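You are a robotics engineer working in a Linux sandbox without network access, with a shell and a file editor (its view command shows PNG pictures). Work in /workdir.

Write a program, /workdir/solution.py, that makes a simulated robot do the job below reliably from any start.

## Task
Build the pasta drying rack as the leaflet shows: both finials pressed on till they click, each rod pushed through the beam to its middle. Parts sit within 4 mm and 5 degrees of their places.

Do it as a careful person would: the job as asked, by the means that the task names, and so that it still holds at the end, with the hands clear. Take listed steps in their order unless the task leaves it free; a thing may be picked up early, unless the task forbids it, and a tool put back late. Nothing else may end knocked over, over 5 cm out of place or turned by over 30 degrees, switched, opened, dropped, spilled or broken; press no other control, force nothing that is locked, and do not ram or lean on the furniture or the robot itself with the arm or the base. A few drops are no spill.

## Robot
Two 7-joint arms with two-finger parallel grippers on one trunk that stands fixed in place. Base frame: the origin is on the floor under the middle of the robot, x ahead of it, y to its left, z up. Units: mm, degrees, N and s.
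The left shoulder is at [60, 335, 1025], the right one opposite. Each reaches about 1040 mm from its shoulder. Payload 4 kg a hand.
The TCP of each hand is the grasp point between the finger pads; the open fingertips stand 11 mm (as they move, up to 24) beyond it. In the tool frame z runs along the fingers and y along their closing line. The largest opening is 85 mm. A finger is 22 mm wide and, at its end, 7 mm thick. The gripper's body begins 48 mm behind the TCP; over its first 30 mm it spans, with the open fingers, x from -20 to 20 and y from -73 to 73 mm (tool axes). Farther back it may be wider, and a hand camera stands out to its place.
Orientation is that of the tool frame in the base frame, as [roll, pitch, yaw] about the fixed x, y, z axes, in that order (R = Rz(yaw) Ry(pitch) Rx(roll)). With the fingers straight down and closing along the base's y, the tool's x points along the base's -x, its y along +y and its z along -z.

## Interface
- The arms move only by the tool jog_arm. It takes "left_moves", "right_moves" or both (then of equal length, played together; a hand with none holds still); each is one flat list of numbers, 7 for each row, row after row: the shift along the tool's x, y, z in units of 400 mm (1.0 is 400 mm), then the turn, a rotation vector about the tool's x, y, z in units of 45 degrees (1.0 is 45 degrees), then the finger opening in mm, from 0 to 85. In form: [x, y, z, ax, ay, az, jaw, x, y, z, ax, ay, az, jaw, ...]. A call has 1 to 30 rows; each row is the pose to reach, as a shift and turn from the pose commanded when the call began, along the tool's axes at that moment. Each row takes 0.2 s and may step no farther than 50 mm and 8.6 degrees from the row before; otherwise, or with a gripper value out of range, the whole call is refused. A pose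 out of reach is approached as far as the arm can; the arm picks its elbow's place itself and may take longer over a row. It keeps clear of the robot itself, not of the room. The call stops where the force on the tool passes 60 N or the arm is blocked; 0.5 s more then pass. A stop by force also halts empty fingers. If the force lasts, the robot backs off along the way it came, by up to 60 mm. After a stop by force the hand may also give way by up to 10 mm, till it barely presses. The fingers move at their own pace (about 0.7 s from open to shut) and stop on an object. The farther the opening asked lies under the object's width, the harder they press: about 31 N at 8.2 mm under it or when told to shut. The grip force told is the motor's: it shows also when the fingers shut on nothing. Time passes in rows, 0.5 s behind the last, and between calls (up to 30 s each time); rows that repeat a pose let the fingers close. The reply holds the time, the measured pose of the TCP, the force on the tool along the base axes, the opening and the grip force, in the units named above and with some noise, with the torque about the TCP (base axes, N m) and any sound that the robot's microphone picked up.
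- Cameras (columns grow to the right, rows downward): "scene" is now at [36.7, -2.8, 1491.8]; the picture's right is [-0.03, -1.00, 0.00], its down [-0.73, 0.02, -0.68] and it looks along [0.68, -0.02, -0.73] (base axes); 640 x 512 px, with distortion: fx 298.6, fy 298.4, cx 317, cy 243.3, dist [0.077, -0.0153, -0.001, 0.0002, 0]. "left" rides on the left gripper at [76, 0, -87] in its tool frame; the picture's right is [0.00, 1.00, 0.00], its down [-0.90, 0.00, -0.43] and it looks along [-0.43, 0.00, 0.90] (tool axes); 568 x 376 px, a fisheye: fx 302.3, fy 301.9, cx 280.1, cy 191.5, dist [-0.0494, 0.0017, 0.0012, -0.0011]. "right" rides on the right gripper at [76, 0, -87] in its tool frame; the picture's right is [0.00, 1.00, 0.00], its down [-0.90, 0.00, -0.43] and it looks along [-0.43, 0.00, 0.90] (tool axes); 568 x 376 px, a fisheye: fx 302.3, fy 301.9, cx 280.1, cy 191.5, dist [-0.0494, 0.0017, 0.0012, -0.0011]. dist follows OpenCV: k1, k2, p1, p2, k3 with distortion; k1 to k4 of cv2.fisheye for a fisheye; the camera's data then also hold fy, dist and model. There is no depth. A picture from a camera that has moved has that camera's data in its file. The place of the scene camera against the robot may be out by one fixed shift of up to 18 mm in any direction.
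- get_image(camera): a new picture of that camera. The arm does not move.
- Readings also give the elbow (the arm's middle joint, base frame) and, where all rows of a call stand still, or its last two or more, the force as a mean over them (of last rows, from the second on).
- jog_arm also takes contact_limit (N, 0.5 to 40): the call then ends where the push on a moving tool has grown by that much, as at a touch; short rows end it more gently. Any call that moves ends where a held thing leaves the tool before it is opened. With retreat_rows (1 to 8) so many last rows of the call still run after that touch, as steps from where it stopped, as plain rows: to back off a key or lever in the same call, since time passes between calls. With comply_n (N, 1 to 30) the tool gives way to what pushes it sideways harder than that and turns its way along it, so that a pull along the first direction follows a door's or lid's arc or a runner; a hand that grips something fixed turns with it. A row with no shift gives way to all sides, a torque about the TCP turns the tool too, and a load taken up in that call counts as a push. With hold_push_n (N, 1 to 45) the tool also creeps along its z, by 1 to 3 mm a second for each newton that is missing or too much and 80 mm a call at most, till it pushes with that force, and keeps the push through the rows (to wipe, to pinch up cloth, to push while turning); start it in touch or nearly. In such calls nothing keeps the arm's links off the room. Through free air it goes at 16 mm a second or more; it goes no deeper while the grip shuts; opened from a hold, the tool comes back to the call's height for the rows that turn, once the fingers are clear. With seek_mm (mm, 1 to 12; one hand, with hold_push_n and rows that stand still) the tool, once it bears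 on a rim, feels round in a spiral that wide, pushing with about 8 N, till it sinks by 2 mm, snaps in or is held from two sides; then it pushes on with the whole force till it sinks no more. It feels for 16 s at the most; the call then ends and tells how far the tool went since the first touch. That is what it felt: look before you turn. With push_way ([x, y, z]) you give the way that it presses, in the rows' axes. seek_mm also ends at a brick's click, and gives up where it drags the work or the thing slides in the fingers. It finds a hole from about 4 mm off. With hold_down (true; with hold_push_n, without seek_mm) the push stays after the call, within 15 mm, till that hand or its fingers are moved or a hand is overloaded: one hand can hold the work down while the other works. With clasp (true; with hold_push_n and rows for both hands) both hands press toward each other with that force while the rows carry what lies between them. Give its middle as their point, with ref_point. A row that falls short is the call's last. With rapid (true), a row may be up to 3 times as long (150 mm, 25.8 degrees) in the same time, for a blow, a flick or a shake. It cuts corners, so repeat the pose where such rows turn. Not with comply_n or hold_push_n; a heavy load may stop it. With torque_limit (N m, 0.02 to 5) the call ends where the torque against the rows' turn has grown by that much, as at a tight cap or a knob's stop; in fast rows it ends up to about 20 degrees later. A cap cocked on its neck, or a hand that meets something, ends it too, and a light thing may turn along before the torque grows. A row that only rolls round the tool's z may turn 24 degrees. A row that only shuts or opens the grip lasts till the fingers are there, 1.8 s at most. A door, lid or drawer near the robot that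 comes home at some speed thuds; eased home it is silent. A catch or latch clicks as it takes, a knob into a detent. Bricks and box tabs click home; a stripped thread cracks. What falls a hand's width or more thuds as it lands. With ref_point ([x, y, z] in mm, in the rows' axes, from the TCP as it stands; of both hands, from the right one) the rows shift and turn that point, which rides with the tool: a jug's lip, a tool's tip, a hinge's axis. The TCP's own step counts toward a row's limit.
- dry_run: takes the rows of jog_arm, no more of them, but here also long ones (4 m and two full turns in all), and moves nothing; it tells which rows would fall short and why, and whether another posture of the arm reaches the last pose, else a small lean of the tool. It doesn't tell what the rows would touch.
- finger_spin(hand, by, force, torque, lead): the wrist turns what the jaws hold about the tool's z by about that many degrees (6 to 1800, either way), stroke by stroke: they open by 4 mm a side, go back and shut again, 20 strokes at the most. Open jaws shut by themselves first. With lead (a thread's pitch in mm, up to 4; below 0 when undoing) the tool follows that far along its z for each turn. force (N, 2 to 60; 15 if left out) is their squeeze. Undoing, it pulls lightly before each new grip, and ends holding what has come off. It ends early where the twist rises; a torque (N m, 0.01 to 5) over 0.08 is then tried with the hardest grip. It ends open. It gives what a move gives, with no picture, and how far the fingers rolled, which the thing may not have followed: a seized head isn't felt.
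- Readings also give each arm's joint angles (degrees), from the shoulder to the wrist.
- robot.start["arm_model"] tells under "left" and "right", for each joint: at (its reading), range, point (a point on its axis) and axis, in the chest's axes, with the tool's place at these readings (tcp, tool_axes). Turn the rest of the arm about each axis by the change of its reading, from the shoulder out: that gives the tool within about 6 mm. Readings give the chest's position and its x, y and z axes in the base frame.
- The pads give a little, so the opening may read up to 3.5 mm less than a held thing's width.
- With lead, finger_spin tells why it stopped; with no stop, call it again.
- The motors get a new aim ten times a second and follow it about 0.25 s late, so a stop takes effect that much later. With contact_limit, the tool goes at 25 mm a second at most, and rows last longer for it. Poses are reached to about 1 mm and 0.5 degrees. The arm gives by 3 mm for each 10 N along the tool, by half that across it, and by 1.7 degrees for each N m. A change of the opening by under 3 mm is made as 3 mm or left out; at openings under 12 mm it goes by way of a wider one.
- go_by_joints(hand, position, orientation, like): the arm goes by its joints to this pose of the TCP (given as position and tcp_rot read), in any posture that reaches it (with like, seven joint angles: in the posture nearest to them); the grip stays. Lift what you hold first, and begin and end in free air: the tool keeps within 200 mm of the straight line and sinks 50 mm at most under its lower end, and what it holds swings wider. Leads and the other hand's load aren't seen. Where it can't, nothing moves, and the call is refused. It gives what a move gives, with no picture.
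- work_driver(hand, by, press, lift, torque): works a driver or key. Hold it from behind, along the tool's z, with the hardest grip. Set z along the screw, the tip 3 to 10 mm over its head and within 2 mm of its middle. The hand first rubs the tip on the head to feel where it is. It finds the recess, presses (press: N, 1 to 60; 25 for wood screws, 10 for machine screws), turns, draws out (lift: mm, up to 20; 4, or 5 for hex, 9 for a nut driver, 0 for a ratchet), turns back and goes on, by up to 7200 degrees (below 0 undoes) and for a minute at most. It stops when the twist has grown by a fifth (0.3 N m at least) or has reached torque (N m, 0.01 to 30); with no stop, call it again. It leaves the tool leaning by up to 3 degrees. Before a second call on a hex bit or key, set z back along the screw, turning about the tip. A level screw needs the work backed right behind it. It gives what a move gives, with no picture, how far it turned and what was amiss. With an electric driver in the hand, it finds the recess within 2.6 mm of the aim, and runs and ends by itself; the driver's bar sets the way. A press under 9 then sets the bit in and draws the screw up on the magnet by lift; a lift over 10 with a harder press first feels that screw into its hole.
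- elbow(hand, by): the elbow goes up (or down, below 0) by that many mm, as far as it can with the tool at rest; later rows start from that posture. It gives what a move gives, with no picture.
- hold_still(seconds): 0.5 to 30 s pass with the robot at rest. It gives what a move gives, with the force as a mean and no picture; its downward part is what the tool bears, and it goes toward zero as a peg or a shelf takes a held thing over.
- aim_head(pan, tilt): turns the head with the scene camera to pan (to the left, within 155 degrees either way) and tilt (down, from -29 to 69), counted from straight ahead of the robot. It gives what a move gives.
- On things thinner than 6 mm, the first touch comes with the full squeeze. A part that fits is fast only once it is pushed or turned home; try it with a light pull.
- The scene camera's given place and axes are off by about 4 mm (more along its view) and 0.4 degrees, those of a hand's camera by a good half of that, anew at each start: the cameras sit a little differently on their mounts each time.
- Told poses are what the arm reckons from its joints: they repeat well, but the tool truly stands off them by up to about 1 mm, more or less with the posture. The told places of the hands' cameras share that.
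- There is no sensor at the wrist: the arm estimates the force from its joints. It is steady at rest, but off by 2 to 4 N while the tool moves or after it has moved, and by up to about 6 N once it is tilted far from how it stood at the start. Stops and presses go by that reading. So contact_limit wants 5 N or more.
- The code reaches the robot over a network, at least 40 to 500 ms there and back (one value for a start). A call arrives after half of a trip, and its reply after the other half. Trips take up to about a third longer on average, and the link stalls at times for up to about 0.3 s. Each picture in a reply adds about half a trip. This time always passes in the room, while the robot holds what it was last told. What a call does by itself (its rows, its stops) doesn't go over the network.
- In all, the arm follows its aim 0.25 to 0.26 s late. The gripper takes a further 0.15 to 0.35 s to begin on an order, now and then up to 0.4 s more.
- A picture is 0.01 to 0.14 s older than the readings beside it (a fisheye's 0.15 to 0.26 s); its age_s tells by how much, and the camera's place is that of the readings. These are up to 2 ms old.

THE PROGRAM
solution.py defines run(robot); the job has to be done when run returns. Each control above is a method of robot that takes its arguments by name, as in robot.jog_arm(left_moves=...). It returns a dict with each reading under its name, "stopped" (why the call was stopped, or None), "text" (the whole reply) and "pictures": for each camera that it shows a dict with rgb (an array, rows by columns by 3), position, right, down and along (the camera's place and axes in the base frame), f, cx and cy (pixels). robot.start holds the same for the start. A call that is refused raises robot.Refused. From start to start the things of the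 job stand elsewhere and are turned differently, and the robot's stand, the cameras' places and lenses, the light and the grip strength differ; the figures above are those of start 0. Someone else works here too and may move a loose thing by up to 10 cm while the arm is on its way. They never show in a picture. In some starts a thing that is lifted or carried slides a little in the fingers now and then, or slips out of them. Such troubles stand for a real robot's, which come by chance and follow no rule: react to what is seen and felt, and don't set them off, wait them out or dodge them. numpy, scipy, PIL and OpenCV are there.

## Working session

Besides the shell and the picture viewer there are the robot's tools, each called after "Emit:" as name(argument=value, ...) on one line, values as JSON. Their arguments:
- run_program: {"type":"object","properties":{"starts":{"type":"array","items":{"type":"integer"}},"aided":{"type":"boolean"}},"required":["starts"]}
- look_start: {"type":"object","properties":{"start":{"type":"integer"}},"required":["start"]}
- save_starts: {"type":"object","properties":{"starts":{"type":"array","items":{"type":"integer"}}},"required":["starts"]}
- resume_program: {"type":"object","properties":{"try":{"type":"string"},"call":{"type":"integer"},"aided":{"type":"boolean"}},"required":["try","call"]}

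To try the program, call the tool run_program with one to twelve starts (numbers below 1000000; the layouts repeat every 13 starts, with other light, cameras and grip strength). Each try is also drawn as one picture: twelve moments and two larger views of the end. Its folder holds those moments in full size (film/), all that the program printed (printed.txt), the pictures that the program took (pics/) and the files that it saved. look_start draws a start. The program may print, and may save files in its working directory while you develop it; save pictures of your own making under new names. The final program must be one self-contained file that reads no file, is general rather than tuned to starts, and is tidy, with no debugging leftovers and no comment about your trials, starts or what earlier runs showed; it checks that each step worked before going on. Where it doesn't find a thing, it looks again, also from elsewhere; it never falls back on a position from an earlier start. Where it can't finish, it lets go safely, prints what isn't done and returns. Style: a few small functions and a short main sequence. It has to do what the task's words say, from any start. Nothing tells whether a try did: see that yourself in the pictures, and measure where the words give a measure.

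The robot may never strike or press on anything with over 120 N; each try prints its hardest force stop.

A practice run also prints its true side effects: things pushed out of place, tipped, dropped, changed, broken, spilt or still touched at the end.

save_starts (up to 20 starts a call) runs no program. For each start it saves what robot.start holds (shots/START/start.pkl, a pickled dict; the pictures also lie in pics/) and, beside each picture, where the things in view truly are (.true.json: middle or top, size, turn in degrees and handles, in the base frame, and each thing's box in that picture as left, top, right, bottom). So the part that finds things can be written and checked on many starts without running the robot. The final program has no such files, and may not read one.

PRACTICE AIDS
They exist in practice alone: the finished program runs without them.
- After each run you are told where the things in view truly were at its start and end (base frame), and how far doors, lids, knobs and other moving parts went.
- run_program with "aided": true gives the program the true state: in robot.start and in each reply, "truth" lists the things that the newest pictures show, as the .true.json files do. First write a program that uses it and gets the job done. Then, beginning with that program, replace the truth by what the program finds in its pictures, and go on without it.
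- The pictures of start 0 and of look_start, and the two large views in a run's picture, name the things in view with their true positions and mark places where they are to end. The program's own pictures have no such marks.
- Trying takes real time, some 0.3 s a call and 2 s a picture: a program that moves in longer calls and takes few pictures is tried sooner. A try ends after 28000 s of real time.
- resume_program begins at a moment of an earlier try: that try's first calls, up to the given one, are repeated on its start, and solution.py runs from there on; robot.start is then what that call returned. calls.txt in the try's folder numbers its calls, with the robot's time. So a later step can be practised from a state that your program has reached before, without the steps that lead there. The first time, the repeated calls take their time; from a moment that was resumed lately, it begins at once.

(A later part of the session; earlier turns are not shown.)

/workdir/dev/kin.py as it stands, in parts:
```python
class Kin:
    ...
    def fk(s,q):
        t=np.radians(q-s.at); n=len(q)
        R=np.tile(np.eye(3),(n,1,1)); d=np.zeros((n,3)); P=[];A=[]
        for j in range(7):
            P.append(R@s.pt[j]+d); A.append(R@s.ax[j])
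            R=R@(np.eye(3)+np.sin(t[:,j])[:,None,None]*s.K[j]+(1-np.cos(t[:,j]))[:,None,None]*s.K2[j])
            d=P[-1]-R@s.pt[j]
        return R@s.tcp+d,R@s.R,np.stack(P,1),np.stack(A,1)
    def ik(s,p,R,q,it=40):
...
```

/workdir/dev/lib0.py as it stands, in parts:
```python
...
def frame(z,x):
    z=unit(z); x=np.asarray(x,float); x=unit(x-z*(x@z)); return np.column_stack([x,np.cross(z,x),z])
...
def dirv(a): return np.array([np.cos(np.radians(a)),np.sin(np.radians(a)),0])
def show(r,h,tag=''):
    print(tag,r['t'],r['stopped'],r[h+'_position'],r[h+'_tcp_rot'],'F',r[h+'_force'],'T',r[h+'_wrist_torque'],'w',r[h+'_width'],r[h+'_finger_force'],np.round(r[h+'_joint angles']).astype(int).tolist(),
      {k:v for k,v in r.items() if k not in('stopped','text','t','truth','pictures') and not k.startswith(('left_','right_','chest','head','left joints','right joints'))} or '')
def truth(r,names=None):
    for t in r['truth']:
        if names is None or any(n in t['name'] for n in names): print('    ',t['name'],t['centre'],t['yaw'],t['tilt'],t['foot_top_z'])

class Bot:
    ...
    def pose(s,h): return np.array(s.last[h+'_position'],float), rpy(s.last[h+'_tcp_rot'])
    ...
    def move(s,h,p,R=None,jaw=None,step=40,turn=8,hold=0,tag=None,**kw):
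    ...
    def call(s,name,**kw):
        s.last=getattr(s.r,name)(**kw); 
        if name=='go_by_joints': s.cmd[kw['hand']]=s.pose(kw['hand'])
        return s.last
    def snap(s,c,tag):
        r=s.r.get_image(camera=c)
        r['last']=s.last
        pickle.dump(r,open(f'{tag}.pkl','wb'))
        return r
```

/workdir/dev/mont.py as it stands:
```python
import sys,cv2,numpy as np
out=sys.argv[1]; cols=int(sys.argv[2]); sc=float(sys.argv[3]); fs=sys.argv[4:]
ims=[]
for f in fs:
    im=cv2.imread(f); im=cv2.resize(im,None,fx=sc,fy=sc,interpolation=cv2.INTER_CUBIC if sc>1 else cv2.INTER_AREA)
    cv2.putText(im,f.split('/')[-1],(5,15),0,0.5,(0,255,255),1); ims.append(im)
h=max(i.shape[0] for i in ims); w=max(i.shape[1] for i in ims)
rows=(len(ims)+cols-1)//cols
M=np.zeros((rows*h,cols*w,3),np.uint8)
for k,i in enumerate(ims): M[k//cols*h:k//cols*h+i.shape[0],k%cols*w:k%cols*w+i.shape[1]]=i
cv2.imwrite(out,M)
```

Emit:
run_program(starts=[0], aided=true)

```text
start 0: the program ran to its end; ended at 49 s after 44 calls; force stops 0; side effects: none; picture: runs/005_start0/film.png
truly, at the start (base frame, mm): pasta rack base middle [794.0, -82.0, 753.0], turned -87.0 degrees; rack upright middle [584.0, 108.0, 754.0], turned -97.0 degrees; rack upright middle [584.0, -137.0, 754.0], turned -92.0 degrees; rack beam middle [523.0, -15.0, 755.0], turned 90.0 degrees; drying rod middle [739.0, 395.0, 756.0], turned -112.0 degrees; drying rod middle [723.0, 357.0, 756.0], turned -112.0 degrees; drying rod middle [707.0, 318.0, 756.0], turned -112.0 degrees; drying rod middle [691.0, 279.0, 756.0], turned -112.0 degrees; drying rod middle [670.0, -365.0, 756.0], turned -51.0 degrees; drying rod middle [696.0, -397.0, 756.0], turned -51.0 degrees;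 drying rod middle [723.0, -430.0, 756.0], turned -51.0 degrees; drying rod middle [749.0, -463.0, 756.0], turned -51.0 degrees; rack finial middle [662.0, 90.0, 754.0], turned -144.0 degrees; rack finial middle [649.0, -89.0, 754.0], turned -161.0 degrees
truly, at the end (base frame, mm): pasta rack base middle [794.0, -82.0, 753.0], turned -87.0 degrees; rack upright middle [786.0, 68.0, 854.0], turned -177.0 degrees; rack upright middle [584.0, -137.0, 754.0], turned -92.0 degrees; rack beam middle [523.0, -15.0, 755.0], turned 90.0 degrees; drying rod middle [739.0, 395.0, 756.0], turned -112.0 degrees; drying rod middle [723.0, 357.0, 756.0], turned -112.0 degrees; drying rod middle [707.0, 318.0, 756.0], turned -112.0 degrees; drying rod middle [691.0, 279.0, 756.0], turned -112.0 degrees; drying rod middle [670.0, -365.0, 756.0], turned -51.0 degrees; drying rod middle [696.0, -397.0, 756.0], turned -51.0 degrees; drying rod middle [723.0, -430.0, 756.0], turned -51.0 degrees; drying rod middle [749.0, -463.0, 756.0], turned -51.0 degrees; rack finial middle [662.0, 90.0, 754.0], turned -144.0 degrees; rack finial middle [649.0, -89.0, 754.0], turned -161.0 degrees; pasta rack leaflet middle [997.0, 79.0, 873.0], turned -91.0 degrees; rod rest middle [710.0, -414.0, 746.0], turned -51.0 degrees
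, 853.0] -177.0 0 [746.0, 961.0]
     rack upright [584.0, -137.0, 754.0] -92.0 90 [740.0, 768.0]
open err [-0.2  0.   0.7] [ 0.42  0.02 -0.18] 38.1 None [633.7, -240.0, 925.3] [179.4, 45.0, -177.6] F [2.7, 0.7, 1.0] T [0.02, 0.47, 0.1] w 60.1 0.0 [63, 66, 96, 121, -110, 65, -107] 
 err [-0.6  0.   0.5] [ 0.5  -0.08 -0.2 ] 39.3 None [543.4, -244.7, 952.1] [179.3, 45.1, -177.7] F [1.5, 0.6, 0.6] T [-0.01, 0.33, 0.04] w 60.1 0.1 [73, 60, 106, 134, -103, 66, -100] 
     pasta rack base [794.0, -82.0, 753.0] -87.0 0 [740.0, 767.0]
     rack upright [786.0, 68.0, 853.0] -177.0 0 [746.0, 961.0]
     rack upright [584.0, -137.0, 754.0] -92.0 90 [740.0, 768.0]
 err [-0.8 -1.3  0.4] [ 0.56  0.13 -0.03] 40.5 None [599.2, -331.3, 1000.4] [179.2, 44.9, -177.6] F [1.4, 0.3, -0.2] T [0.04, 0.26, -0.07] w 60.1 0.0 [55, 53, 104, 122, -97, 71, -97] 
 err [-0.2  0.   0.4] [-0.01  0.1   0.  ] 43.0 None [726.0, 64.7, 917.4] [180.0, 44.9, -177.0] F [-0.8, -1.9, 1.5] T [0.3, 0.23, 0.2] w 0.0 24.5 [44, 43, 22, 88, 38, 17, 111] 
 err [0.1 1.2 0.1] [0.07 0.1  0.07] 45.5 None [752.3, 67.2, 917.1] [179.9, 44.9, -177.0] F [-1.1, -1.1, 1.4] T [0.13, 0.13, 0.16] w 0.0 25.0 [40, 45, 18, 82, 37, 19, 114] 
     pasta rack base [794.0, -82.0, 753.0] -87.0 0 [740.0, 767.0]
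     rack upright [789.0, 68.0, 854.0] -177.0 2 [746.0, 962.0]
     rack upright [584.0, -137.0, 754.0] -92.0 90 [740.0, 768.0]
 err [-1.4  0.5  1.3] [-0.01  0.1   0.1 ] 46.5 None [754.8, 66.7, 918.3] [180.0, 44.9, -176.9] F [-5.1, -0.6, 2.0] T [0.25, 0.07, 0.38] w 0.0 21.0 [40, 45, 17, 82, 37, 19, 114] 
     pasta rack base [794.0, -82.0, 754.0] -87.0 1 [740.0, 769.0]
     rack upright [791.0, 68.0, 855.0] -177.0 3 [747.0, 963.0]
     rack upright [584.0, -137.0, 754.0] -92.0 90 [740.0, 768.0]
 err [-1.5 -0.1  2.1] [-0.07 -0.    0.03] 47.6 None [758.7, 66.3, 919.1] [-179.9, 45.0, -176.9] F [-5.0, -1.4, 3.6] T [0.21, 0.16, 0.32] w 0.0 21.3 [39, 46, 17, 81, 37, 20, 115] 
     pasta rack base [794.0, -82.0, 755.0] -87.0 2 [740.0, 771.0]
     rack upright [794.0, 68.0, 856.0] -177.0 4 [747.0, 964.0]
     rack upright [584.0, -137.0, 754.0] -92.0 90 [740.0, 768.0]
 err [-0.3 -0.1 -0.5] [0.07 0.1  0.07] 49.2 None [725.9, 64.6, 916.5] [179.9, 44.9, -177.0] F [-0.5, -0.7, 1.5] T [0.25, 0.42, 0.2] w 0.0 25.3 [44, 43, 21, 88, 38, 17, 110] 
     pasta rack base [794.0, -82.0, 753.0] -87.0 0 [740.0, 767.0]
     rack upright [786.0, 68.0, 854.0] -177.0 0 [746.0, 961.0]
     rack upright [584.0, -137.0, 754.0] -92.0 90 [740.0, 768.0]
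```

```bash
cd /workdir; cat $(ls -d runs/* | tail -1)/printed.txt | cut -c1-330
```

```text
 err [ 0.7  0.3 -0.2] [0.04 0.35 0.05] 2.9 None [586.5, 123.2, 917.3] [179.5, -45.0, -96.6] F [0.1, 2.4, 0.6] T [0.02, 0.0, 0.15] w 43.9 0.1 [-12, 47, -20, 80, -34, 64, 113] 
 err [-0.2 -0.3  0. ] [-0.08  0.15 -0.04] 4.1 None [585.6, 122.6, 807.5] [179.8, -45.1, -96.9] F [1.2, 1.9, -0.4] T [0.03, 0.11, -0.01] w 43.9 0.1 [-12, 58, -20, 83, -36, 54, 122] 
 err [-0.  -0.3 -0.1] [ 0.02  0.14 -0.04] 5.3 None [585.8, 122.6, 767.4] [179.8, -45.0, -96.9] F [1.3, 2.9, 0.5] T [0.13, 0.05, 0.07] w 43.9 0.2 [-12, 62, -20, 83, -36, 50, 125] 
shut err [-0.1 -0.1 -0.4] [ 0.02  0.14 -0.04] 6.5 None [585.7, 122.8, 767.1] [179.8, -45.0, -96.9] F [1.2, 2.9, 0.6] T [0.11, 0.07, 0.07] w 28.1 30.7 [-12, 62, -20, 83, -36, 50, 125] 
 err [-0.2 -0.2  0.4] [ 0.22  0.19 -0.01] 8.1 None [585.6, 122.7, 947.9] [179.7, -44.8, -96.8] F [1.6, 2.2, -2.0] T [-0.07, 0.11, -0.1] w 28.1 31.1 [-12, 45, -20, 78, -34, 67, 110] 
 err [-0.5 -0.4 -0.2] [ 0.22 -0.09  0.11] 11.7 None [772.6, 66.7, 969.2] [179.7, 45.1, -177.1] F [-0.8, 0.1, 1.0] T [0.17, 0.18, 0.05] w 28.1 30.6 [35, 43, 10, 75, 35, 28, 121] 
over err [-0.2  0.1 -0.2] [ 0.07  0.1  -0.13] 12.8 None [772.9, 67.2, 895.2] [179.9, 44.9, -177.2] F [-1.6, -1.4, 0.8] T [0.26, 0.23, 0.38] w 28.1 31.0 [38, 49, 16, 79, 39, 18, 113] 
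     pasta rack base [794.0, -82.0, 753.0] -87.0 0 [740.0, 767.0]
     rack upright [786.0, 68.0, 880.0] -177.0 0 [772.0, 987.0]
     rack upright [584.0, -137.0, 754.0] -92.0 90 [740.0, 768.0]
down err [ 0.4 -0.3 11.4] [-0.04 -0.6  -0.07] 15.4 None [773.5, 66.8, 868.8] [-179.9, 45.6, -177.0] F [-5.0, 0.8, 15.2] T [0.36, 0.29, 0.43] w 28.1 30.9 [40, 52, 20, 80, 40, 14, 109] 
     pasta rack base [794.0, -82.0, 753.0] -87.0 0 [740.0, 767.0]
     rack upright [786.0, 68.0, 854.0] -177.0 0 [746.0, 961.0]
     rack upright [584.0, -137.0, 754.0] -92.0 90 [740.0, 768.0]
open err [-0.3  0.6 -0.3] [ 0.01 -0.1  -0.1 ] 16.8 None [773.2, 67.4, 871.5] [180.0, 45.1, -177.1] F [-1.0, -1.6, 1.1] T [0.31, 0.16, 0.29] w 60.1 0.0 [40, 51, 20, 80, 37, 15, 112] 
 err [-0.4  0.3 -0.5] [-0.07 -0.1  -0.17] 18.1 None [683.2, 62.4, 898.3] [-179.9, 45.1, -177.1] F [0.3, -1.0, 0.6] T [0.23, 0.32, 0.27] w 60.1 0.0 [54, 43, 31, 97, 40, 10, 103] 
     pasta rack base [794.0, -82.0, 753.0] -87.0 0 [740.0, 767.0]
     rack upright [786.0, 68.0, 853.0] -177.0 0 [746.0, 961.0]
     rack upright [584.0, -137.0, 754.0] -92.0 90 [740.0, 768.0]
 err [ 0.3 -0.2 -0.1] [ 0.01 -0.1  -0.1 ] 20.5 None [600.3, 199.8, 999.9] [180.0, 45.1, -177.1] F [-2.0, -1.0, 1.6] T [0.33, 0.18, 0.21] w 60.1 0.1 [50, 18, 34, 117, 48, 10, 111] 
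 err [0.3 0.4 0.3] [-0.1  0.2 -0.1] 23.1 None [500.3, -299.6, 1000.3] [-179.9, -0.1, 179.9] F [0.3, -1.1, 1.4] T [0.2, 0.06, -0.01] w 85.3 0.2 [21, 21, 24, 91, -9, 70, -175] 
 err [-47.2 -81.3  43.7] [-19.76 -19.08  47.5 ] 25.1 None [536.3, -233.3, 961.2] [169.8, -19.7, 142.0] F [0.5, -1.0, 1.3] T [0.15, 0.05, 0.02] w 44.5 0.1 [37, 62, 93, 81, -71, 117, -176] {'right hand out of reach, approached as far as the arm can': 'row 7 (row 7: joint 6, 7 at its end (1 is at the shoulder); short by 17.0 mm and
 err [-47.4 -81.2 151.8] [-19.25 -19.22  46.92] 25.9 None [536.1, -233.2, 959.3] [169.3, -20.1, 141.7] F [0.7, -0.7, 2.0] T [0.18, 0.01, 0.1] w 44.5 0.0 [37, 62, 92, 82, -71, 117, -176] {'right hand out of reach, approached as far as the arm can': 'row 1 (row 1: joint 6, 7 at its end (1 is at the shoulder); short by 24.0 mm and 
 err [-47.3 -81.2 188.7] [-19.32 -19.12  46.43] 26.7 None [536.2, -233.2, 956.2] [169.3, -20.1, 141.2] F [0.8, -0.8, 1.8] T [0.05, 0.06, 0.05] w 44.5 0.0 [37, 62, 92, 82, -71, 117, -176] {'right hand out of reach, approached as far as the arm can': 'row 1 (row 1: joint 6, 7 at its end (1 is at the shoulder); short by 12.0 mm and
shut err [-47.9 -80.3 186.1] [-19.06 -19.2   45.97] 28.3 None [535.6, -232.3, 953.6] [169.0, -20.3, 140.9] F [0.7, -1.2, 1.4] T [0.19, 0.0, 0.1] w 0.0 25.0 [37, 63, 93, 83, -72, 118, -175] {'right hand out of reach, approached as far as the arm can': 'row 1 (row 1: joint 6, 7 at its end (1 is at the shoulder); short by 28.0 mm a
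 err [-47.8 -80.3   5.1] [-19.06 -19.2   45.97] 29.1 None [535.7, -232.3, 952.6] [169.0, -20.3, 140.9] F [0.5, -0.8, 1.0] T [0.13, -0.05, 0.02] w 0.0 24.9 [37, 63, 93, 83, -72, 117, -175] {'right hand out of reach, approached as far as the arm can': 'row 1 (row 1: joint 6, 7 at its end (1 is at the shoulder); short by 13.0 mm an
 err [-0.8 -0.6  0.3] [ 0.36 -0.08 -0.05] 31.7 None [633.6, -241.2, 1032.9] [179.5, 45.1, -177.4] F [1.0, 0.4, 0.1] T [0.01, 0.11, 0.0] w 0.0 25.4 [66, 57, 107, 112, -92, 67, -118] 
over err [-0.2  0.2  0.6] [ 0.49  0.02 -0.11] 33.4 None [634.2, -240.4, 959.2] [179.3, 45.0, -177.6] F [0.9, -0.7, 1.4] T [0.15, 0.27, 0.19] w 0.0 25.0 [64, 63, 100, 119, -104, 65, -110] 
     pasta rack base [794.0, -82.0, 753.0] -87.0 0 [740.0, 767.0]
     rack upright [786.0, 68.0, 853.0] -177.0 0 [746.0, 961.0]
     rack upright [584.0, -137.0, 754.0] -92.0 90 [740.0, 768.0]
down err [-0.5  0.6  1. ] [ 0.42  0.02 -0.18] 36.0 None [633.9, -240.0, 921.6] [179.4, 45.0, -177.6] F [3.8, 1.4, 1.3] T [-0.14, 0.57, -0.04] w 0.0 25.2 [63, 67, 96, 121, -110, 65, -106] 
     pasta rack base [794.0, -82.0, 753.0] -87.0 0 [740.0, 767.0]
     rack upright [786.0, 68.0, 853.0] -177.0 0 [746.0, 961.0]
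     rack upright [584.0, -137.0, 754.0] -92.0 90 [740.0, 768.0]
open err [-0.2  0.   0.7] [ 0.42  0.02 -0.18] 38.1 None [633.7, -240.0, 925.3] [179.4, 45.0, -177.6] F [2.7, 0.7, 1.0] T [0.02, 0.47, 0.1] w 60.1 0.0 [63, 66, 96, 121, -110, 65, -107] 
 err [-0.6  0.   0.5] [ 0.5  -0.08 -0.2 ] 39.3 None [543.4, -244.7, 952.1] [179.3, 45.1, -177.7] F [1.5, 0.6, 0.6] T [-0.01, 0.33, 0.04] w 60.1 0.1 [73, 60, 106, 134, -103, 66, -100] 
     pasta rack base [794.0, -82.0, 753.0] -87.0 0 [740.0, 767.0]
     rack upright [786.0, 68.0, 853.0] -177.0 0 [746.0, 961.0]
     rack upright [584.0, -137.0, 754.0] -92.0 90 [740.0, 768.0]
 err [-0.8 -1.3  0.4] [ 0.56  0.13 -0.03] 40.5 None [599.2, -331.3, 1000.4] [179.2, 44.9, -177.6] F [1.4, 0.3, -0.2] T [0.04, 0.26, -0.07] w 60.1 0.0 [55, 53, 104, 122, -97, 71, -97] 
 err [-0.2  0.   0.4] [-0.01  0.1   0.  ] 43.0 None [726.0, 64.7, 917.4] [180.0, 44.9, -177.0] F [-0.8, -1.9, 1.5] T [0.3, 0.23, 0.2] w 0.0 24.5 [44, 43, 22, 88, 38, 17, 111] 
 err [0.1 1.2 0.1] [0.07 0.1  0.07] 45.5 None [752.3, 67.2, 917.1] [179.9, 44.9, -177.0] F [-1.1, -1.1, 1.4] T [0.13, 0.13, 0.16] w 0.0 25.0 [40, 45, 18, 82, 37, 19, 114] 
     pasta rack base [794.0, -82.0, 753.0] -87.0 0 [740.0, 767.0]
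     rack upright [789.0, 68.0, 854.0] -177.0 2 [746.0, 962.0]
     rack upright [584.0, -137.0, 754.0] -92.0 90 [740.0, 768.0]
 err [-1.4  0.5  1.3] [-0.01  0.1   0.1 ] 46.5 None [754.8, 66.7, 918.3] [180.0, 44.9, -176.9] F [-5.1, -0.6, 2.0] T [0.25, 0.07, 0.38] w 0.0 21.0 [40, 45, 17, 82, 37, 19, 114] 
     pasta rack base [794.0, -82.0, 754.0] -87.0 1 [740.0, 769.0]
     rack upright [791.0, 68.0, 855.0] -177.0 3 [747.0, 963.0]
     rack upright [584.0, -137.0, 754.0] -92.0 90 [740.0, 768.0]
 err [-1.5 -0.1  2.1] [-0.07 -0.    0.03] 47.6 None [758.7, 66.3, 919.1] [-179.9, 45.0, -176.9] F [-5.0, -1.4, 3.6] T [0.21, 0.16, 0.32] w 0.0 21.3 [39, 46, 17, 81, 37, 20, 115] 
     pasta rack base [794.0, -82.0, 755.0] -87.0 2 [740.0, 771.0]
     rack upright [794.0, 68.0, 856.0] -177.0 4 [747.0, 964.0]
     rack upright [584.0, -137.0, 754.0] -92.0 90 [740.0, 768.0]
 err [-0.3 -0.1 -0.5] [0.07 0.1  0.07] 49.2 None [725.9, 64.6, 916.5] [179.9, 44.9, -177.0] F [-0.5, -0.7, 1.5] T [0.25, 0.42, 0.2] w 0.0 25.3 [44, 43, 21, 88, 38, 17, 110] 
     pasta rack base [794.0, -82.0, 753.0] -87.0 0 [740.0, 767.0]
     rack upright [786.0, 68.0, 854.0] -177.0 0 [746.0, 961.0]
     rack upright [584.0, -137.0, 754.0] -92.0 90 [740.0, 768.0]
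```

```bash
cd /workdir; cat >> dev/kin.py <<'EOF'
def posture(b,h,poses,n=80):
    k=Kin(b.r.start,h) if 'arm_model' in b.r.start else None
    rng=np.random.default_rng(0); now=np.array(b.last[h+'_joint angles'])
    q=rng.uniform(k.lim[:,0],k.lim[:,1],(n,7)); q[:,1]=np.abs(q[:,1])*.6; q[0]=now
    q,e,P=k.ik(*poses[0],q,60); q0=q.copy(); worst=np.full(n,1e9); ok=np.ones(n,bool)
    for p,R in poses:
        q,e,P=k.ik(p,R,q,10); ok&=(e<1)&(P[:,3,2]>950)
        worst=np.minimum(worst,np.minimum(q-k.lim[:,0],k.lim[:,1]-q).min(1))
    side=1 if h=='left' else -1
    cost=np.abs(q0-now).sum(1)*.1-np.minimum(worst,30)*3-P[:,3,2]*.03-side*P[:,3,1]*.05+1e6*~ok
    i=np.argmin(cost); print('posture',np.round(q0[i]),'margin',worst[i],ok.sum(),cost[i])
    return q0[i],k
def goq(b,h,poses):
    q,k=posture(b,h,poses); now=np.array(b.last[h+'_joint angles'])
    n=int(np.ceil(np.abs(q-now).max()/70))
    path=now+(q-now)*np.linspace(0,1,21)[:,None]; print('path z',np.round(k.fk(path)[0][:,2]))
    for i in range(1,n+1):
        qi=now+(q-now)*i/n; p,R,_,_=k.fk(qi[None])
        r=b.call('go_by_joints',hand=h,position=p[0].tolist(),orientation=Rot.from_matrix(R[0]).as_euler('xyz',degrees=True).tolist(),like=qi.tolist())
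        b.cmd[h]=(p[0],R[0]); show(r,h,f'gbj {np.round(p[0],1)} {np.round(qi)}')
EOF
cat > dev/e2.py <<'EOF'
s=np.sqrt(.5)
def upright(b,h,c,u,hole,f):
    G=frame(-s*u-s*Z,-s*u+s*Z); g=c+u*15+Z*13.5
    goq(b,h,[(g+Z*250,G),(g+Z*100,G),(g,G)])
    b.move(h,g+Z*40,G,jaw=44)
    b.move(h,g,G,step=15)
    b.move(h,g,G,jaw=0,tag='shut'); b.snap(h,h+'grip')
    p0,R0=b.pose(h)
    tip=R0.T@(c-u*107.5-p0); tip[1]=0
    b.move(h,g+Z*220,G)
    P=frame(s*f-s*Z,-s*f-s*Z)
    goq(b,h,[(hole+Z*80-P@tip,P),(hole-Z*20-P@tip,P)])
    b.move(h,hole+Z*6-P@tip,P,tag='over');r=b.snap(h,h+'over'); truth(r,['upright','base'])
    b.move(h,hole-Z*32-P@tip,P,step=4,contact_limit=12,tag='down');r=b.snap(h,h+'down'); truth(r,['upright','base'])
    p,R=b.pose(h)
    b.move(h,p+Z*2,P,jaw=60,tag='open')
    b.move(h,p-f*90+Z*30,P);r=b.snap(h,h+'done'); truth(r,['upright','base'])
def run(robot):
    b=Bot(robot)
    upright(b,'left',np.array([584,108,754.]),dirv(83),np.array([794,-82,767])+150*dirv(93),dirv(3))
    b.move('left',[620,300,1050])
    upright(b,'right',np.array([584,-137,754.]),dirv(-92),np.array([794,-82,767])-150*dirv(93),dirv(3))
    b.move('right',[620,-380,1050])
    b.snap('scene','sc')
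EOF
cat dev/lib0.py dev/kin.py dev/e2.py > solution.py
```

```text
(no output)
```

Emit:
run_program(starts=[0], aided=true)

```text
start 0: the program ran to its end; ended at 66 s after 36 calls; force stops 0; side effects: pressed on tree with the arm or base; picture: runs/006_start0/film.png
truly, at the start (base frame, mm): pasta rack base middle [794.0, -82.0, 753.0], turned -87.0 degrees; rack upright middle [584.0, 108.0, 754.0], turned -97.0 degrees; rack upright middle [584.0, -137.0, 754.0], turned -92.0 degrees; rack beam middle [523.0, -15.0, 755.0], turned 90.0 degrees; drying rod middle [739.0, 395.0, 756.0], turned -112.0 degrees; drying rod middle [723.0, 357.0, 756.0], turned -112.0 degrees; drying rod middle [707.0, 318.0, 756.0], turned -112.0 degrees; drying rod middle [691.0, 279.0, 756.0], turned -112.0 degrees; drying rod middle [670.0, -365.0, 756.0], turned -51.0 degrees; drying rod middle [696.0, -397.0, 756.0], turned -51.0 degrees; drying rod middle [723.0, -430.0, 756.0], turned -51.0 degrees; drying rod middle [749.0, -463.0, 756.0], turned -51.0 degrees; rack finial middle [662.0, 90.0, 754.0], turned -144.0 degrees; rack finial middle [649.0, -89.0, 754.0], turned -161.0 degrees
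truly, at the end (base frame, mm): pasta rack base middle [794.0, -82.0, 753.0], turned -87.0 degrees; rack upright middle [786.0, 67.0, 853.0], turned -177.0 degrees; rack upright middle [584.0, -137.0, 754.0], turned -92.0 degrees; rack beam middle [523.0, -15.0, 755.0], turned 90.0 degrees; drying rod middle [739.0, 395.0, 756.0], turned -112.0 degrees; drying rod middle [723.0, 357.0, 756.0], turned -112.0 degrees; drying rod middle [707.0, 318.0, 756.0], turned -112.0 degrees; drying rod middle [691.0, 279.0, 756.0], turned -112.0 degrees; drying rod middle [670.0, -365.0, 756.0], turned -51.0 degrees; drying rod middle [696.0, -397.0, 756.0], turned -51.0 degrees; drying rod middle [723.0, -430.0, 756.0], turned -51.0 degrees; drying rod middle [749.0, -463.0, 756.0], turned -51.0 degrees; rack finial middle [662.0, 90.0, 754.0], turned -144.0 degrees; rack finial middle [649.0, -89.0, 754.0], turned -161.0 degrees; rod rest middle [710.0, -414.0, 746.0], turned -51.0 degrees; rod rest middle [715.0, 337.0, 746.0], turned -112.0 degrees
ht upper arm leant on something, up to 22 N': '', 'hardest press of base, trunk or arm so far': '165 N', 'stops so far': 8, 'stopped in row 2 (right hand)': 'the arm was blocked (upper arm on something outside); the commanded pose is now the measured one'}
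     pasta rack base [794.0, -82.0, 753.0] -87.0 0 [740.0, 767.0]
     rack upright [786.0, 67.0, 853.0] -177.0 0 [746.0, 961.0]
     rack upright [584.0, -137.0, 754.0] -92.0 90 [740.0, 768.0]
down err [-4.9  8.8 17.1] [ 0.03 -1.34 -0.3 ] 60.0 stopped in row 30 (right hand): the arm was blocked (upper arm on something outside); the commanded pose is now the measured one [644.1, -217.7, 963.8] [151.7, 19.7, 122.6] F [2.1, -0.5, 0.0] T [0.16, 0.27, 0.17] w 0.0 24.4 [-5, 28, -29, 102, 50, 29, 71] {'the right upper arm leant on something, up to 73 N': '', 'hardest press of base, trunk or arm so far': '165 N', 'stops so far': 9, 'stopped in row 30 (right hand)': 'the arm was blocked (upper arm on something outside); the commanded pose is now the measured one'}
     pasta rack base [794.0, -82.0, 753.0] -87.0 0 [740.0, 767.0]
     rack upright [786.0, 67.0, 853.0] -177.0 0 [746.0, 961.0]
     rack upright [584.0, -137.0, 754.0] -92.0 90 [740.0, 768.0]
open err [-0.6 -0.5  0.5] [-0.14 -0.01  0.16] 62.1 None [643.5, -218.2, 966.3] [-179.8, 45.0, -176.7] F [2.5, -0.6, 0.3] T [0.08, 0.35, 0.08] w 60.1 0.1 [1, 24, -19, 113, 95, 16, 79] {'hardest press of base, trunk or arm so far': '165 N', 'stops so far': 9}
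 err [-0.7  0.2  0.2] [ 0.01 -0.1   0.1 ] 63.4 None [553.5, -222.2, 994.0] [180.0, 45.1, -176.9] F [1.7, 1.1, 0.2] T [0.07, 0.23, -0.03] w 60.1 0.0 [1, 11, -21, 126, 91, 16, 79] {'hardest press of base, trunk or arm so far': '165 N', 'stops so far': 9}
     pasta rack base [794.0, -82.0, 753.0] -87.0 0 [740.0, 767.0]
     rack upright [786.0, 67.0, 853.0] -177.0 0 [746.0, 961.0]
     rack upright [584.0, -137.0, 754.0] -92.0 90 [740.0, 768.0]
 err [-12.3  44.1 -16.4] [-0.42 -0.02  0.28] 66.3 stopped in row 5 (right hand): the arm was blocked (upper arm on something outside); the commanded pose is now the measured one [607.7, -335.9, 1033.6] [-179.4, 45.0, -176.3] F [1.4, -1.5, 0.2] T [0.19, 0.28, 0.27] w 60.1 0.0 [-46, 18, -54, 114, 56, 15, 133] {'the right upper arm leant on something, up to 114 N': '', 'hardest press of base, trunk or arm so far': '165 N', 'stops so far': 10, 'stopped in row 5 (right hand)': 'the arm was blocked (upper arm on something outside); the commanded pose is now the measured one'}
```

```bash
cd /workdir; D=$(ls -d runs/* | tail -1); head -45 $D/printed.txt | cut -c1-260; tail -3 $D/calls.txt
```

```text
posture [-16.  42. -28.  73. -29.  72. 101.] margin 44.87113620398462 51 -133.27338879058107
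path z [1087. 1081. 1076. 1070. 1065. 1061. 1056. 1052. 1048. 1045. 1041. 1038.
 1035. 1033. 1030. 1028. 1026. 1023. 1021. 1019. 1018.]
gbj [ 585.8  122.9 1017.5] [-16.  42. -28.  73. -29.  72. 101.] 3.2 None [585.8, 123.1, 1017.1] [179.7, -45.0, -96.7] F [-0.1, 2.1, 0.9] T [0.08, -0.07, 0.07] w 85.3 0.1 [-15, 41, -27, 73, -29, 72, 101] 
 err [ 0.2 -0.7 -0.3] [-0.17  0.23 -0.11] 4.9 None [586.0, 122.2, 807.2] [179.7, -45.2, -96.9] F [0.4, 3.1, 0.9] T [0.05, 0.22, -0.02] w 44.5 0.1 [-16, 60, -27, 82, -28, 51, 117] 
 err [-0.2 -0.4 -0.1] [-0.07  0.29 -0.08] 6.1 None [585.6, 122.5, 767.4] [179.6, -45.1, -96.8] F [1.2, 2.4, -0.3] T [-0.19, 0.12, 0.0] w 44.5 0.0 [-16, 64, -27, 82, -27, 48, 119] 
shut err [-0.1 -0.3  0.4] [-0.12 -0.13 -0.06] 7.8 None [585.7, 122.6, 767.9] [-179.8, -45.1, -97.2] F [1.7, 2.5, 0.7] T [-0.15, 0.11, 0.02] w 28.1 30.4 [-16, 64, -28, 83, -28, 47, 119] 
 err [-0.4  0.   0.1] [ 0.08 -0.15 -0.16] 9.6 None [585.4, 122.9, 987.6] [-179.8, -44.9, -97.3] F [0.9, 1.6, -2.0] T [0.18, 0.04, 0.05] w 28.1 31.1 [-16, 43, -28, 76, -28, 68, 103] 
posture [  8.  50. -42.  74.  82.  51.  99.] margin 66.20755230542383 68 -123.45905495383657
path z [988. 970. 953. 939. 926. 915. 906. 899. 893. 890. 889. 889. 892. 896.
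 902. 910. 919. 930. 942. 955. 969.]
gbj [634.3 170.6 888.8] [ -4.  47. -35.  75.  27.  60. 101.] 13.3 None [634.7, 170.8, 889.2] [-172.8, 1.5, -134.3] F [-1.7, 0.9, 0.1] T [-0.08, -0.34, -0.01] w 28.1 30.6 [-4, 46, -34, 75, 26, 59, 101] 
gbj [772.1  67.1 969.2] [  8.  50. -42.  74.  82.  51.  99.] 16.8 None [772.6, 67.1, 968.6] [179.9, 45.1, -177.1] F [-1.8, -0.6, 0.0] T [0.22, 0.14, 0.22] w 28.1 31.0 [9, 49, -40, 74, 80, 49, 99] 
over err [-0.6 -0.9  0.9] [ 0.01 -0.2  -0.  ] 17.7 None [771.5, 66.2, 896.1] [180.0, 45.2, -177.0] F [-1.1, -0.8, -0.1] T [0.28, 0.16, 0.18] w 28.1 30.4 [11, 54, -35, 78, 90, 45, 87] 
     pasta rack base [794.0, -82.0, 753.0] -87.0 0 [740.0, 767.0]
     rack upright [785.0, 67.0, 881.0] -177.0 0 [773.0, 988.0]
     rack upright [584.0, -137.0, 754.0] -92.0 90 [740.0, 768.0]
down err [ 0.8 -0.4 11.9] [ 0.08 -0.1   0.07] 20.5 stopped in row 10 (left hand): the force on the tool changed by as much as was asked; the commanded pose now lies on the row's line, as far along as the tool got [772.9, 66.7, 869.1] [179.9, 45.1, -177.0] F [-
     pasta rack base [794.0, -82.0, 753.0] -87.0 0 [740.0, 767.0]
     rack upright [786.0, 67.0, 854.0] -177.0 0 [746.0, 961.0]
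     rack upright [584.0, -137.0, 754.0] -92.0 90 [740.0, 768.0]
open err [-0.6  0.  -0.2] [ 0.08 -0.1   0.07] 21.9 None [772.3, 66.7, 870.9] [179.9, 45.1, -177.0] F [-0.9, -1.3, 1.7] T [0.43, 0.18, 0.36] w 60.1 0.0 [12, 56, -33, 79, 92, 43, 84] 
 err [-1.2  0.5  0.1] [-0.07 -0.   -0.07] 23.0 None [681.8, 62.5, 899.2] [-179.9, 45.0, -177.0] F [-0.5, -1.9, 0.8] T [0.42, 0.23, 0.22] w 60.1 0.0 [13, 46, -35, 95, 95, 46, 72] 
     pasta rack base [794.0, -82.0, 753.0] -87.0 0 [740.0, 767.0]
     rack upright [786.0, 67.0, 853.0] -177.0 0 [746.0, 961.0]
     rack upright [584.0, -137.0, 754.0] -92.0 90 [740.0, 768.0]
 err [-1.   0.6  0.2] [-0.08  0.1  -0.17] 25.3 None [619.0, 300.6, 1050.2] [-179.9, 44.9, -177.1] F [-0.7, -1.6, 0.9] T [0.35, 0.16, 0.46] w 60.1 0.0 [-34, 17, -50, 110, 62, 25, 116] 
posture [-35.  48. -60.  81.  -5.  59.  80.] margin 54.78295683764571 54 -115.7215226206914
path z [1087. 1078. 1068. 1057. 1047. 1037. 1027. 1017. 1009. 1001.  994.  989.
  985.  982.  982.  983.  986.  991.  998. 1007. 1017.]
gbj [ 415.3 -518.9 1036.7] [-39.  16. -10.  91.  -2.  76. -80.] 28.8 None [415.6, -518.3, 1036.6] [179.1, 4.3, -109.4] F [-1.1, -0.3, 1.7] T [0.06, -0.11, -0.05] w 85.3 0.1 [-35, 15, -6, 91, -3, 76, -79] 
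gbj [ 504.  -413.   994.3] [-38.  26. -27.  87.  -3.  70. -27.] 32.2 None [502.2, -414.6, 1000.7] [-168.1, 6.7, -40.4] F [0.2, -0.2, 0.1] T [0.06, 0.04, 0.11] w 85.3 0.0 [-36, 25, -24, 87, -4, 70, -26] {'the right upper arm leant on something, up to 52 N': '',
gbj [ 558.8 -281.1  982.7] [-36.  37. -43.  84.  -4.  65.  27.] 34.7 stopped (right hand): the arm was blocked (upper arm on something outside); the commanded pose is now the measured one [500.1, -402.8, 999.9] [-167.1, 4.7, -35.5] F [1.3, -0.9, 2.4] T [0.0, 0
gbj [ 583.5 -152.  1017.5] [-35.  48. -60.  81.  -5.  59.  80.] 37.7 stopped (right hand): the arm was blocked (upper arm on something outside); the commanded pose is now the measured one [506.3, -376.1, 1002.9] [-164.7, 0.6, -21.8] F [1.0, -0.2, 2.0] T [-0.01
 err [-202.  -132.    53.8] [-14.45  52.6  -96.75] 39.6 None [381.5, -284.0, 861.3] [-164.7, 0.8, -21.8] F [1.4, -0.3, 2.3] T [0.01, 0.26, 0.06] w 43.9 0.0 [-31, 21, -31, 129, -8, 28, -13] {'hardest press of base, trunk or arm so far': '148 N', 'stops so far':
 err [-184.3 -113.6   89.5] [-12.74  44.49 -87.38] 41.6 stopped in row 4 (right hand): the arm was blocked (upper arm on something outside); the commanded pose is now the measured one [399.2, -265.6, 857.0] [-162.9, -6.1, -11.7] F [0.4, -2.1, 0.4] T [0.37, 0.0
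shut err [-168.  -107.9   96.5] [-11.57  39.05 -82.27] 42.9 stopped in row 3 (right hand): the arm was blocked (upper arm on something outside); the commanded pose is now the measured one [415.5, -259.9, 864.0] [-162.8, -10.9, -6.0] F [1.3, -1.0, 0.2] T [0.16,
 err [-167.5  -94.7 -118. ] [-11.26  36.58 -79.01] 44.8 stopped in row 2 (right hand): the arm was blocked (upper arm on something outside); the commanded pose is now the measured one [416.0, -246.7, 869.5] [-162.8, -13.0, -2.5] F [0.9, -0.4, -0.5] T [0.11, 0.
posture [-13.  30. -37.  84.  49.  33. 137.] margin 37.63748841679694 77 -120.32977272712542
path z [ 870.  875.  881.  888.  895.  902.  909.  918.  926.  935.  945.  955.
  966.  978.  990. 1003. 1017. 1031. 1046. 1062. 1078.]
gbj [ 585.7 -236.5  945.1] [-23.  26. -39. 107.  22.  25.  69.] 47.3 stopped (right hand): the arm was blocked (upper arm on something outside); the commanded pose is now the measured one [480.8, -245.6, 898.2] [-178.6, -23.4, 35.3] F [1.1, 0.1, 2.1] T [-0.04,
gbj [ 746.  -234.7 1078. ] [-13.  30. -37.  84.  49.  33. 137.] 50.6 stopped (right hand): the arm was blocked (upper arm on something outside); the commanded pose is now the measured one [527.8, -240.5, 928.7] [163.4, -20.6, 68.5] F [2.1, -0.8, -0.2] T [0.14,
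over err [-213.5   18.1  -80.3] [ 72.41  27.67 -95.47] 52.3 stopped in row 2 (right hand): the arm was blocked (upper arm on something outside); the commanded pose is now the measured one [532.5, -216.6, 923.7] [163.2, -20.5, 68.7] F [2.4, -0.8, 0.4] T [0.2, 0
     pasta rack base [794.0, -82.0, 753.0] -87.0 0 [740.0, 767.0]
34 63.4 s get_image
35 66.3 s jog_arm
36 66.3 s get_image
```

```bash
cd /workdir; cat > dev/e3.py <<'EOF'
def run(robot):
    b=Bot(robot)
    for pan,tilt in [(0,0),(-45,0),(-90,0),(-135,0),(-45,40),(-90,40),(-135,40),(45,10),(90,10),(140,10),(-70,-29),(90,50)]:
        b.call('aim_head',pan=pan,tilt=tilt)
        print(b.last['pictures'].keys())
        b.snap('scene',f's{pan}_{tilt}')
EOF
cat dev/lib0.py dev/e3.py > solution.py
```

```text
(no output)
```

Emit:
run_program(starts=[0])

```text
start 0: the program ran to its end; ended at 26 s after 24 calls; force stops 0; side effects: none; picture: runs/007_start0/film.png
truly, at the start (base frame, mm): pasta rack base middle [794.0, -82.0, 753.0], turned -87.0 degrees; rack upright middle [584.0, 108.0, 754.0], turned -97.0 degrees; rack upright middle [584.0, -137.0, 754.0], turned -92.0 degrees; rack beam middle [523.0, -15.0, 755.0], turned 90.0 degrees; drying rod middle [739.0, 395.0, 756.0], turned -112.0 degrees; drying rod middle [723.0, 357.0, 756.0], turned -112.0 degrees; drying rod middle [707.0, 318.0, 756.0], turned -112.0 degrees; drying rod middle [691.0, 279.0, 756.0], turned -112.0 degrees; drying rod middle [670.0, -365.0, 756.0], turned -51.0 degrees; drying rod middle [696.0, -397.0, 756.0], turned -51.0 degrees; drying rod middle [723.0, -430.0, 756.0], turned -51.0 degrees; drying rod middle [749.0, -463.0, 756.0], turned -51.0 degrees; rack finial middle [662.0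, 90.0, 754.0], turned -144.0 degrees; rack finial middle [649.0, -89.0, 754.0], turned -161.0 degrees
truly, at the end (base frame, mm): pasta rack base middle [794.0, -82.0, 753.0], turned -87.0 degrees; rack upright middle [584.0, 108.0, 754.0], turned -97.0 degrees; rack upright middle [584.0, -137.0, 754.0], turned -92.0 degrees; rack beam middle [523.0, -15.0, 755.0], turned 90.0 degrees; drying rod middle [739.0, 395.0, 756.0], turned -112.0 degrees; drying rod middle [723.0, 357.0, 756.0], turned -112.0 degrees; drying rod middle [707.0, 318.0, 756.0], turned -112.0 degrees; drying rod middle [691.0, 279.0, 756.0], turned -112.0 degrees; drying rod middle [670.0, -365.0, 756.0], turned -51.0 degrees; drying rod middle [696.0, -397.0, 756.0], turned -51.0 degrees; drying rod middle [723.0, -430.0, 756.0], turned -51.0 degrees; drying rod middle [749.0, -463.0, 756.0], turned -51.0 degrees; rack finial middle [662.0, 90.0, 754.0], turned -144.0 degrees; rack finial middle [649.0, -89.0, 754.0], turned -161.0 degrees
dict_keys([])
dict_keys([])
dict_keys([])
dict_keys([])
dict_keys([])
dict_keys([])
dict_keys([])
dict_keys([])
dict_keys([])
dict_keys([])
dict_keys([])
dict_keys([])
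```

View /workdir/runs/006_start0/film.png

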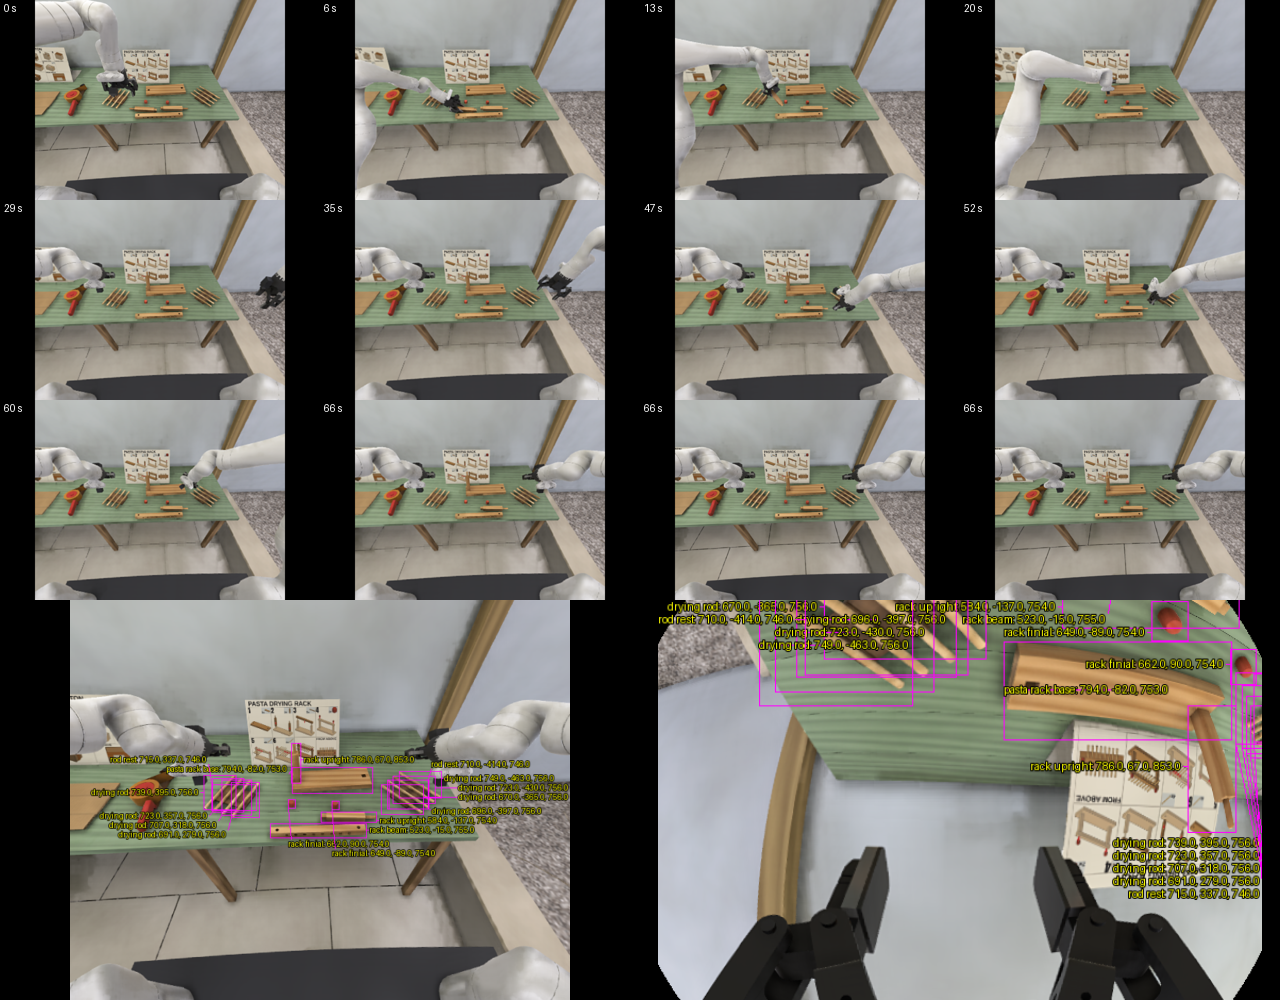

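```bash
cd /workdir; D=$(ls -d runs/* | tail -1); python3 dev/mont.py pics/a.png 3 1 $(ls $D/pics/*.png | grep -v 000_)
```

```text
(no output)
```

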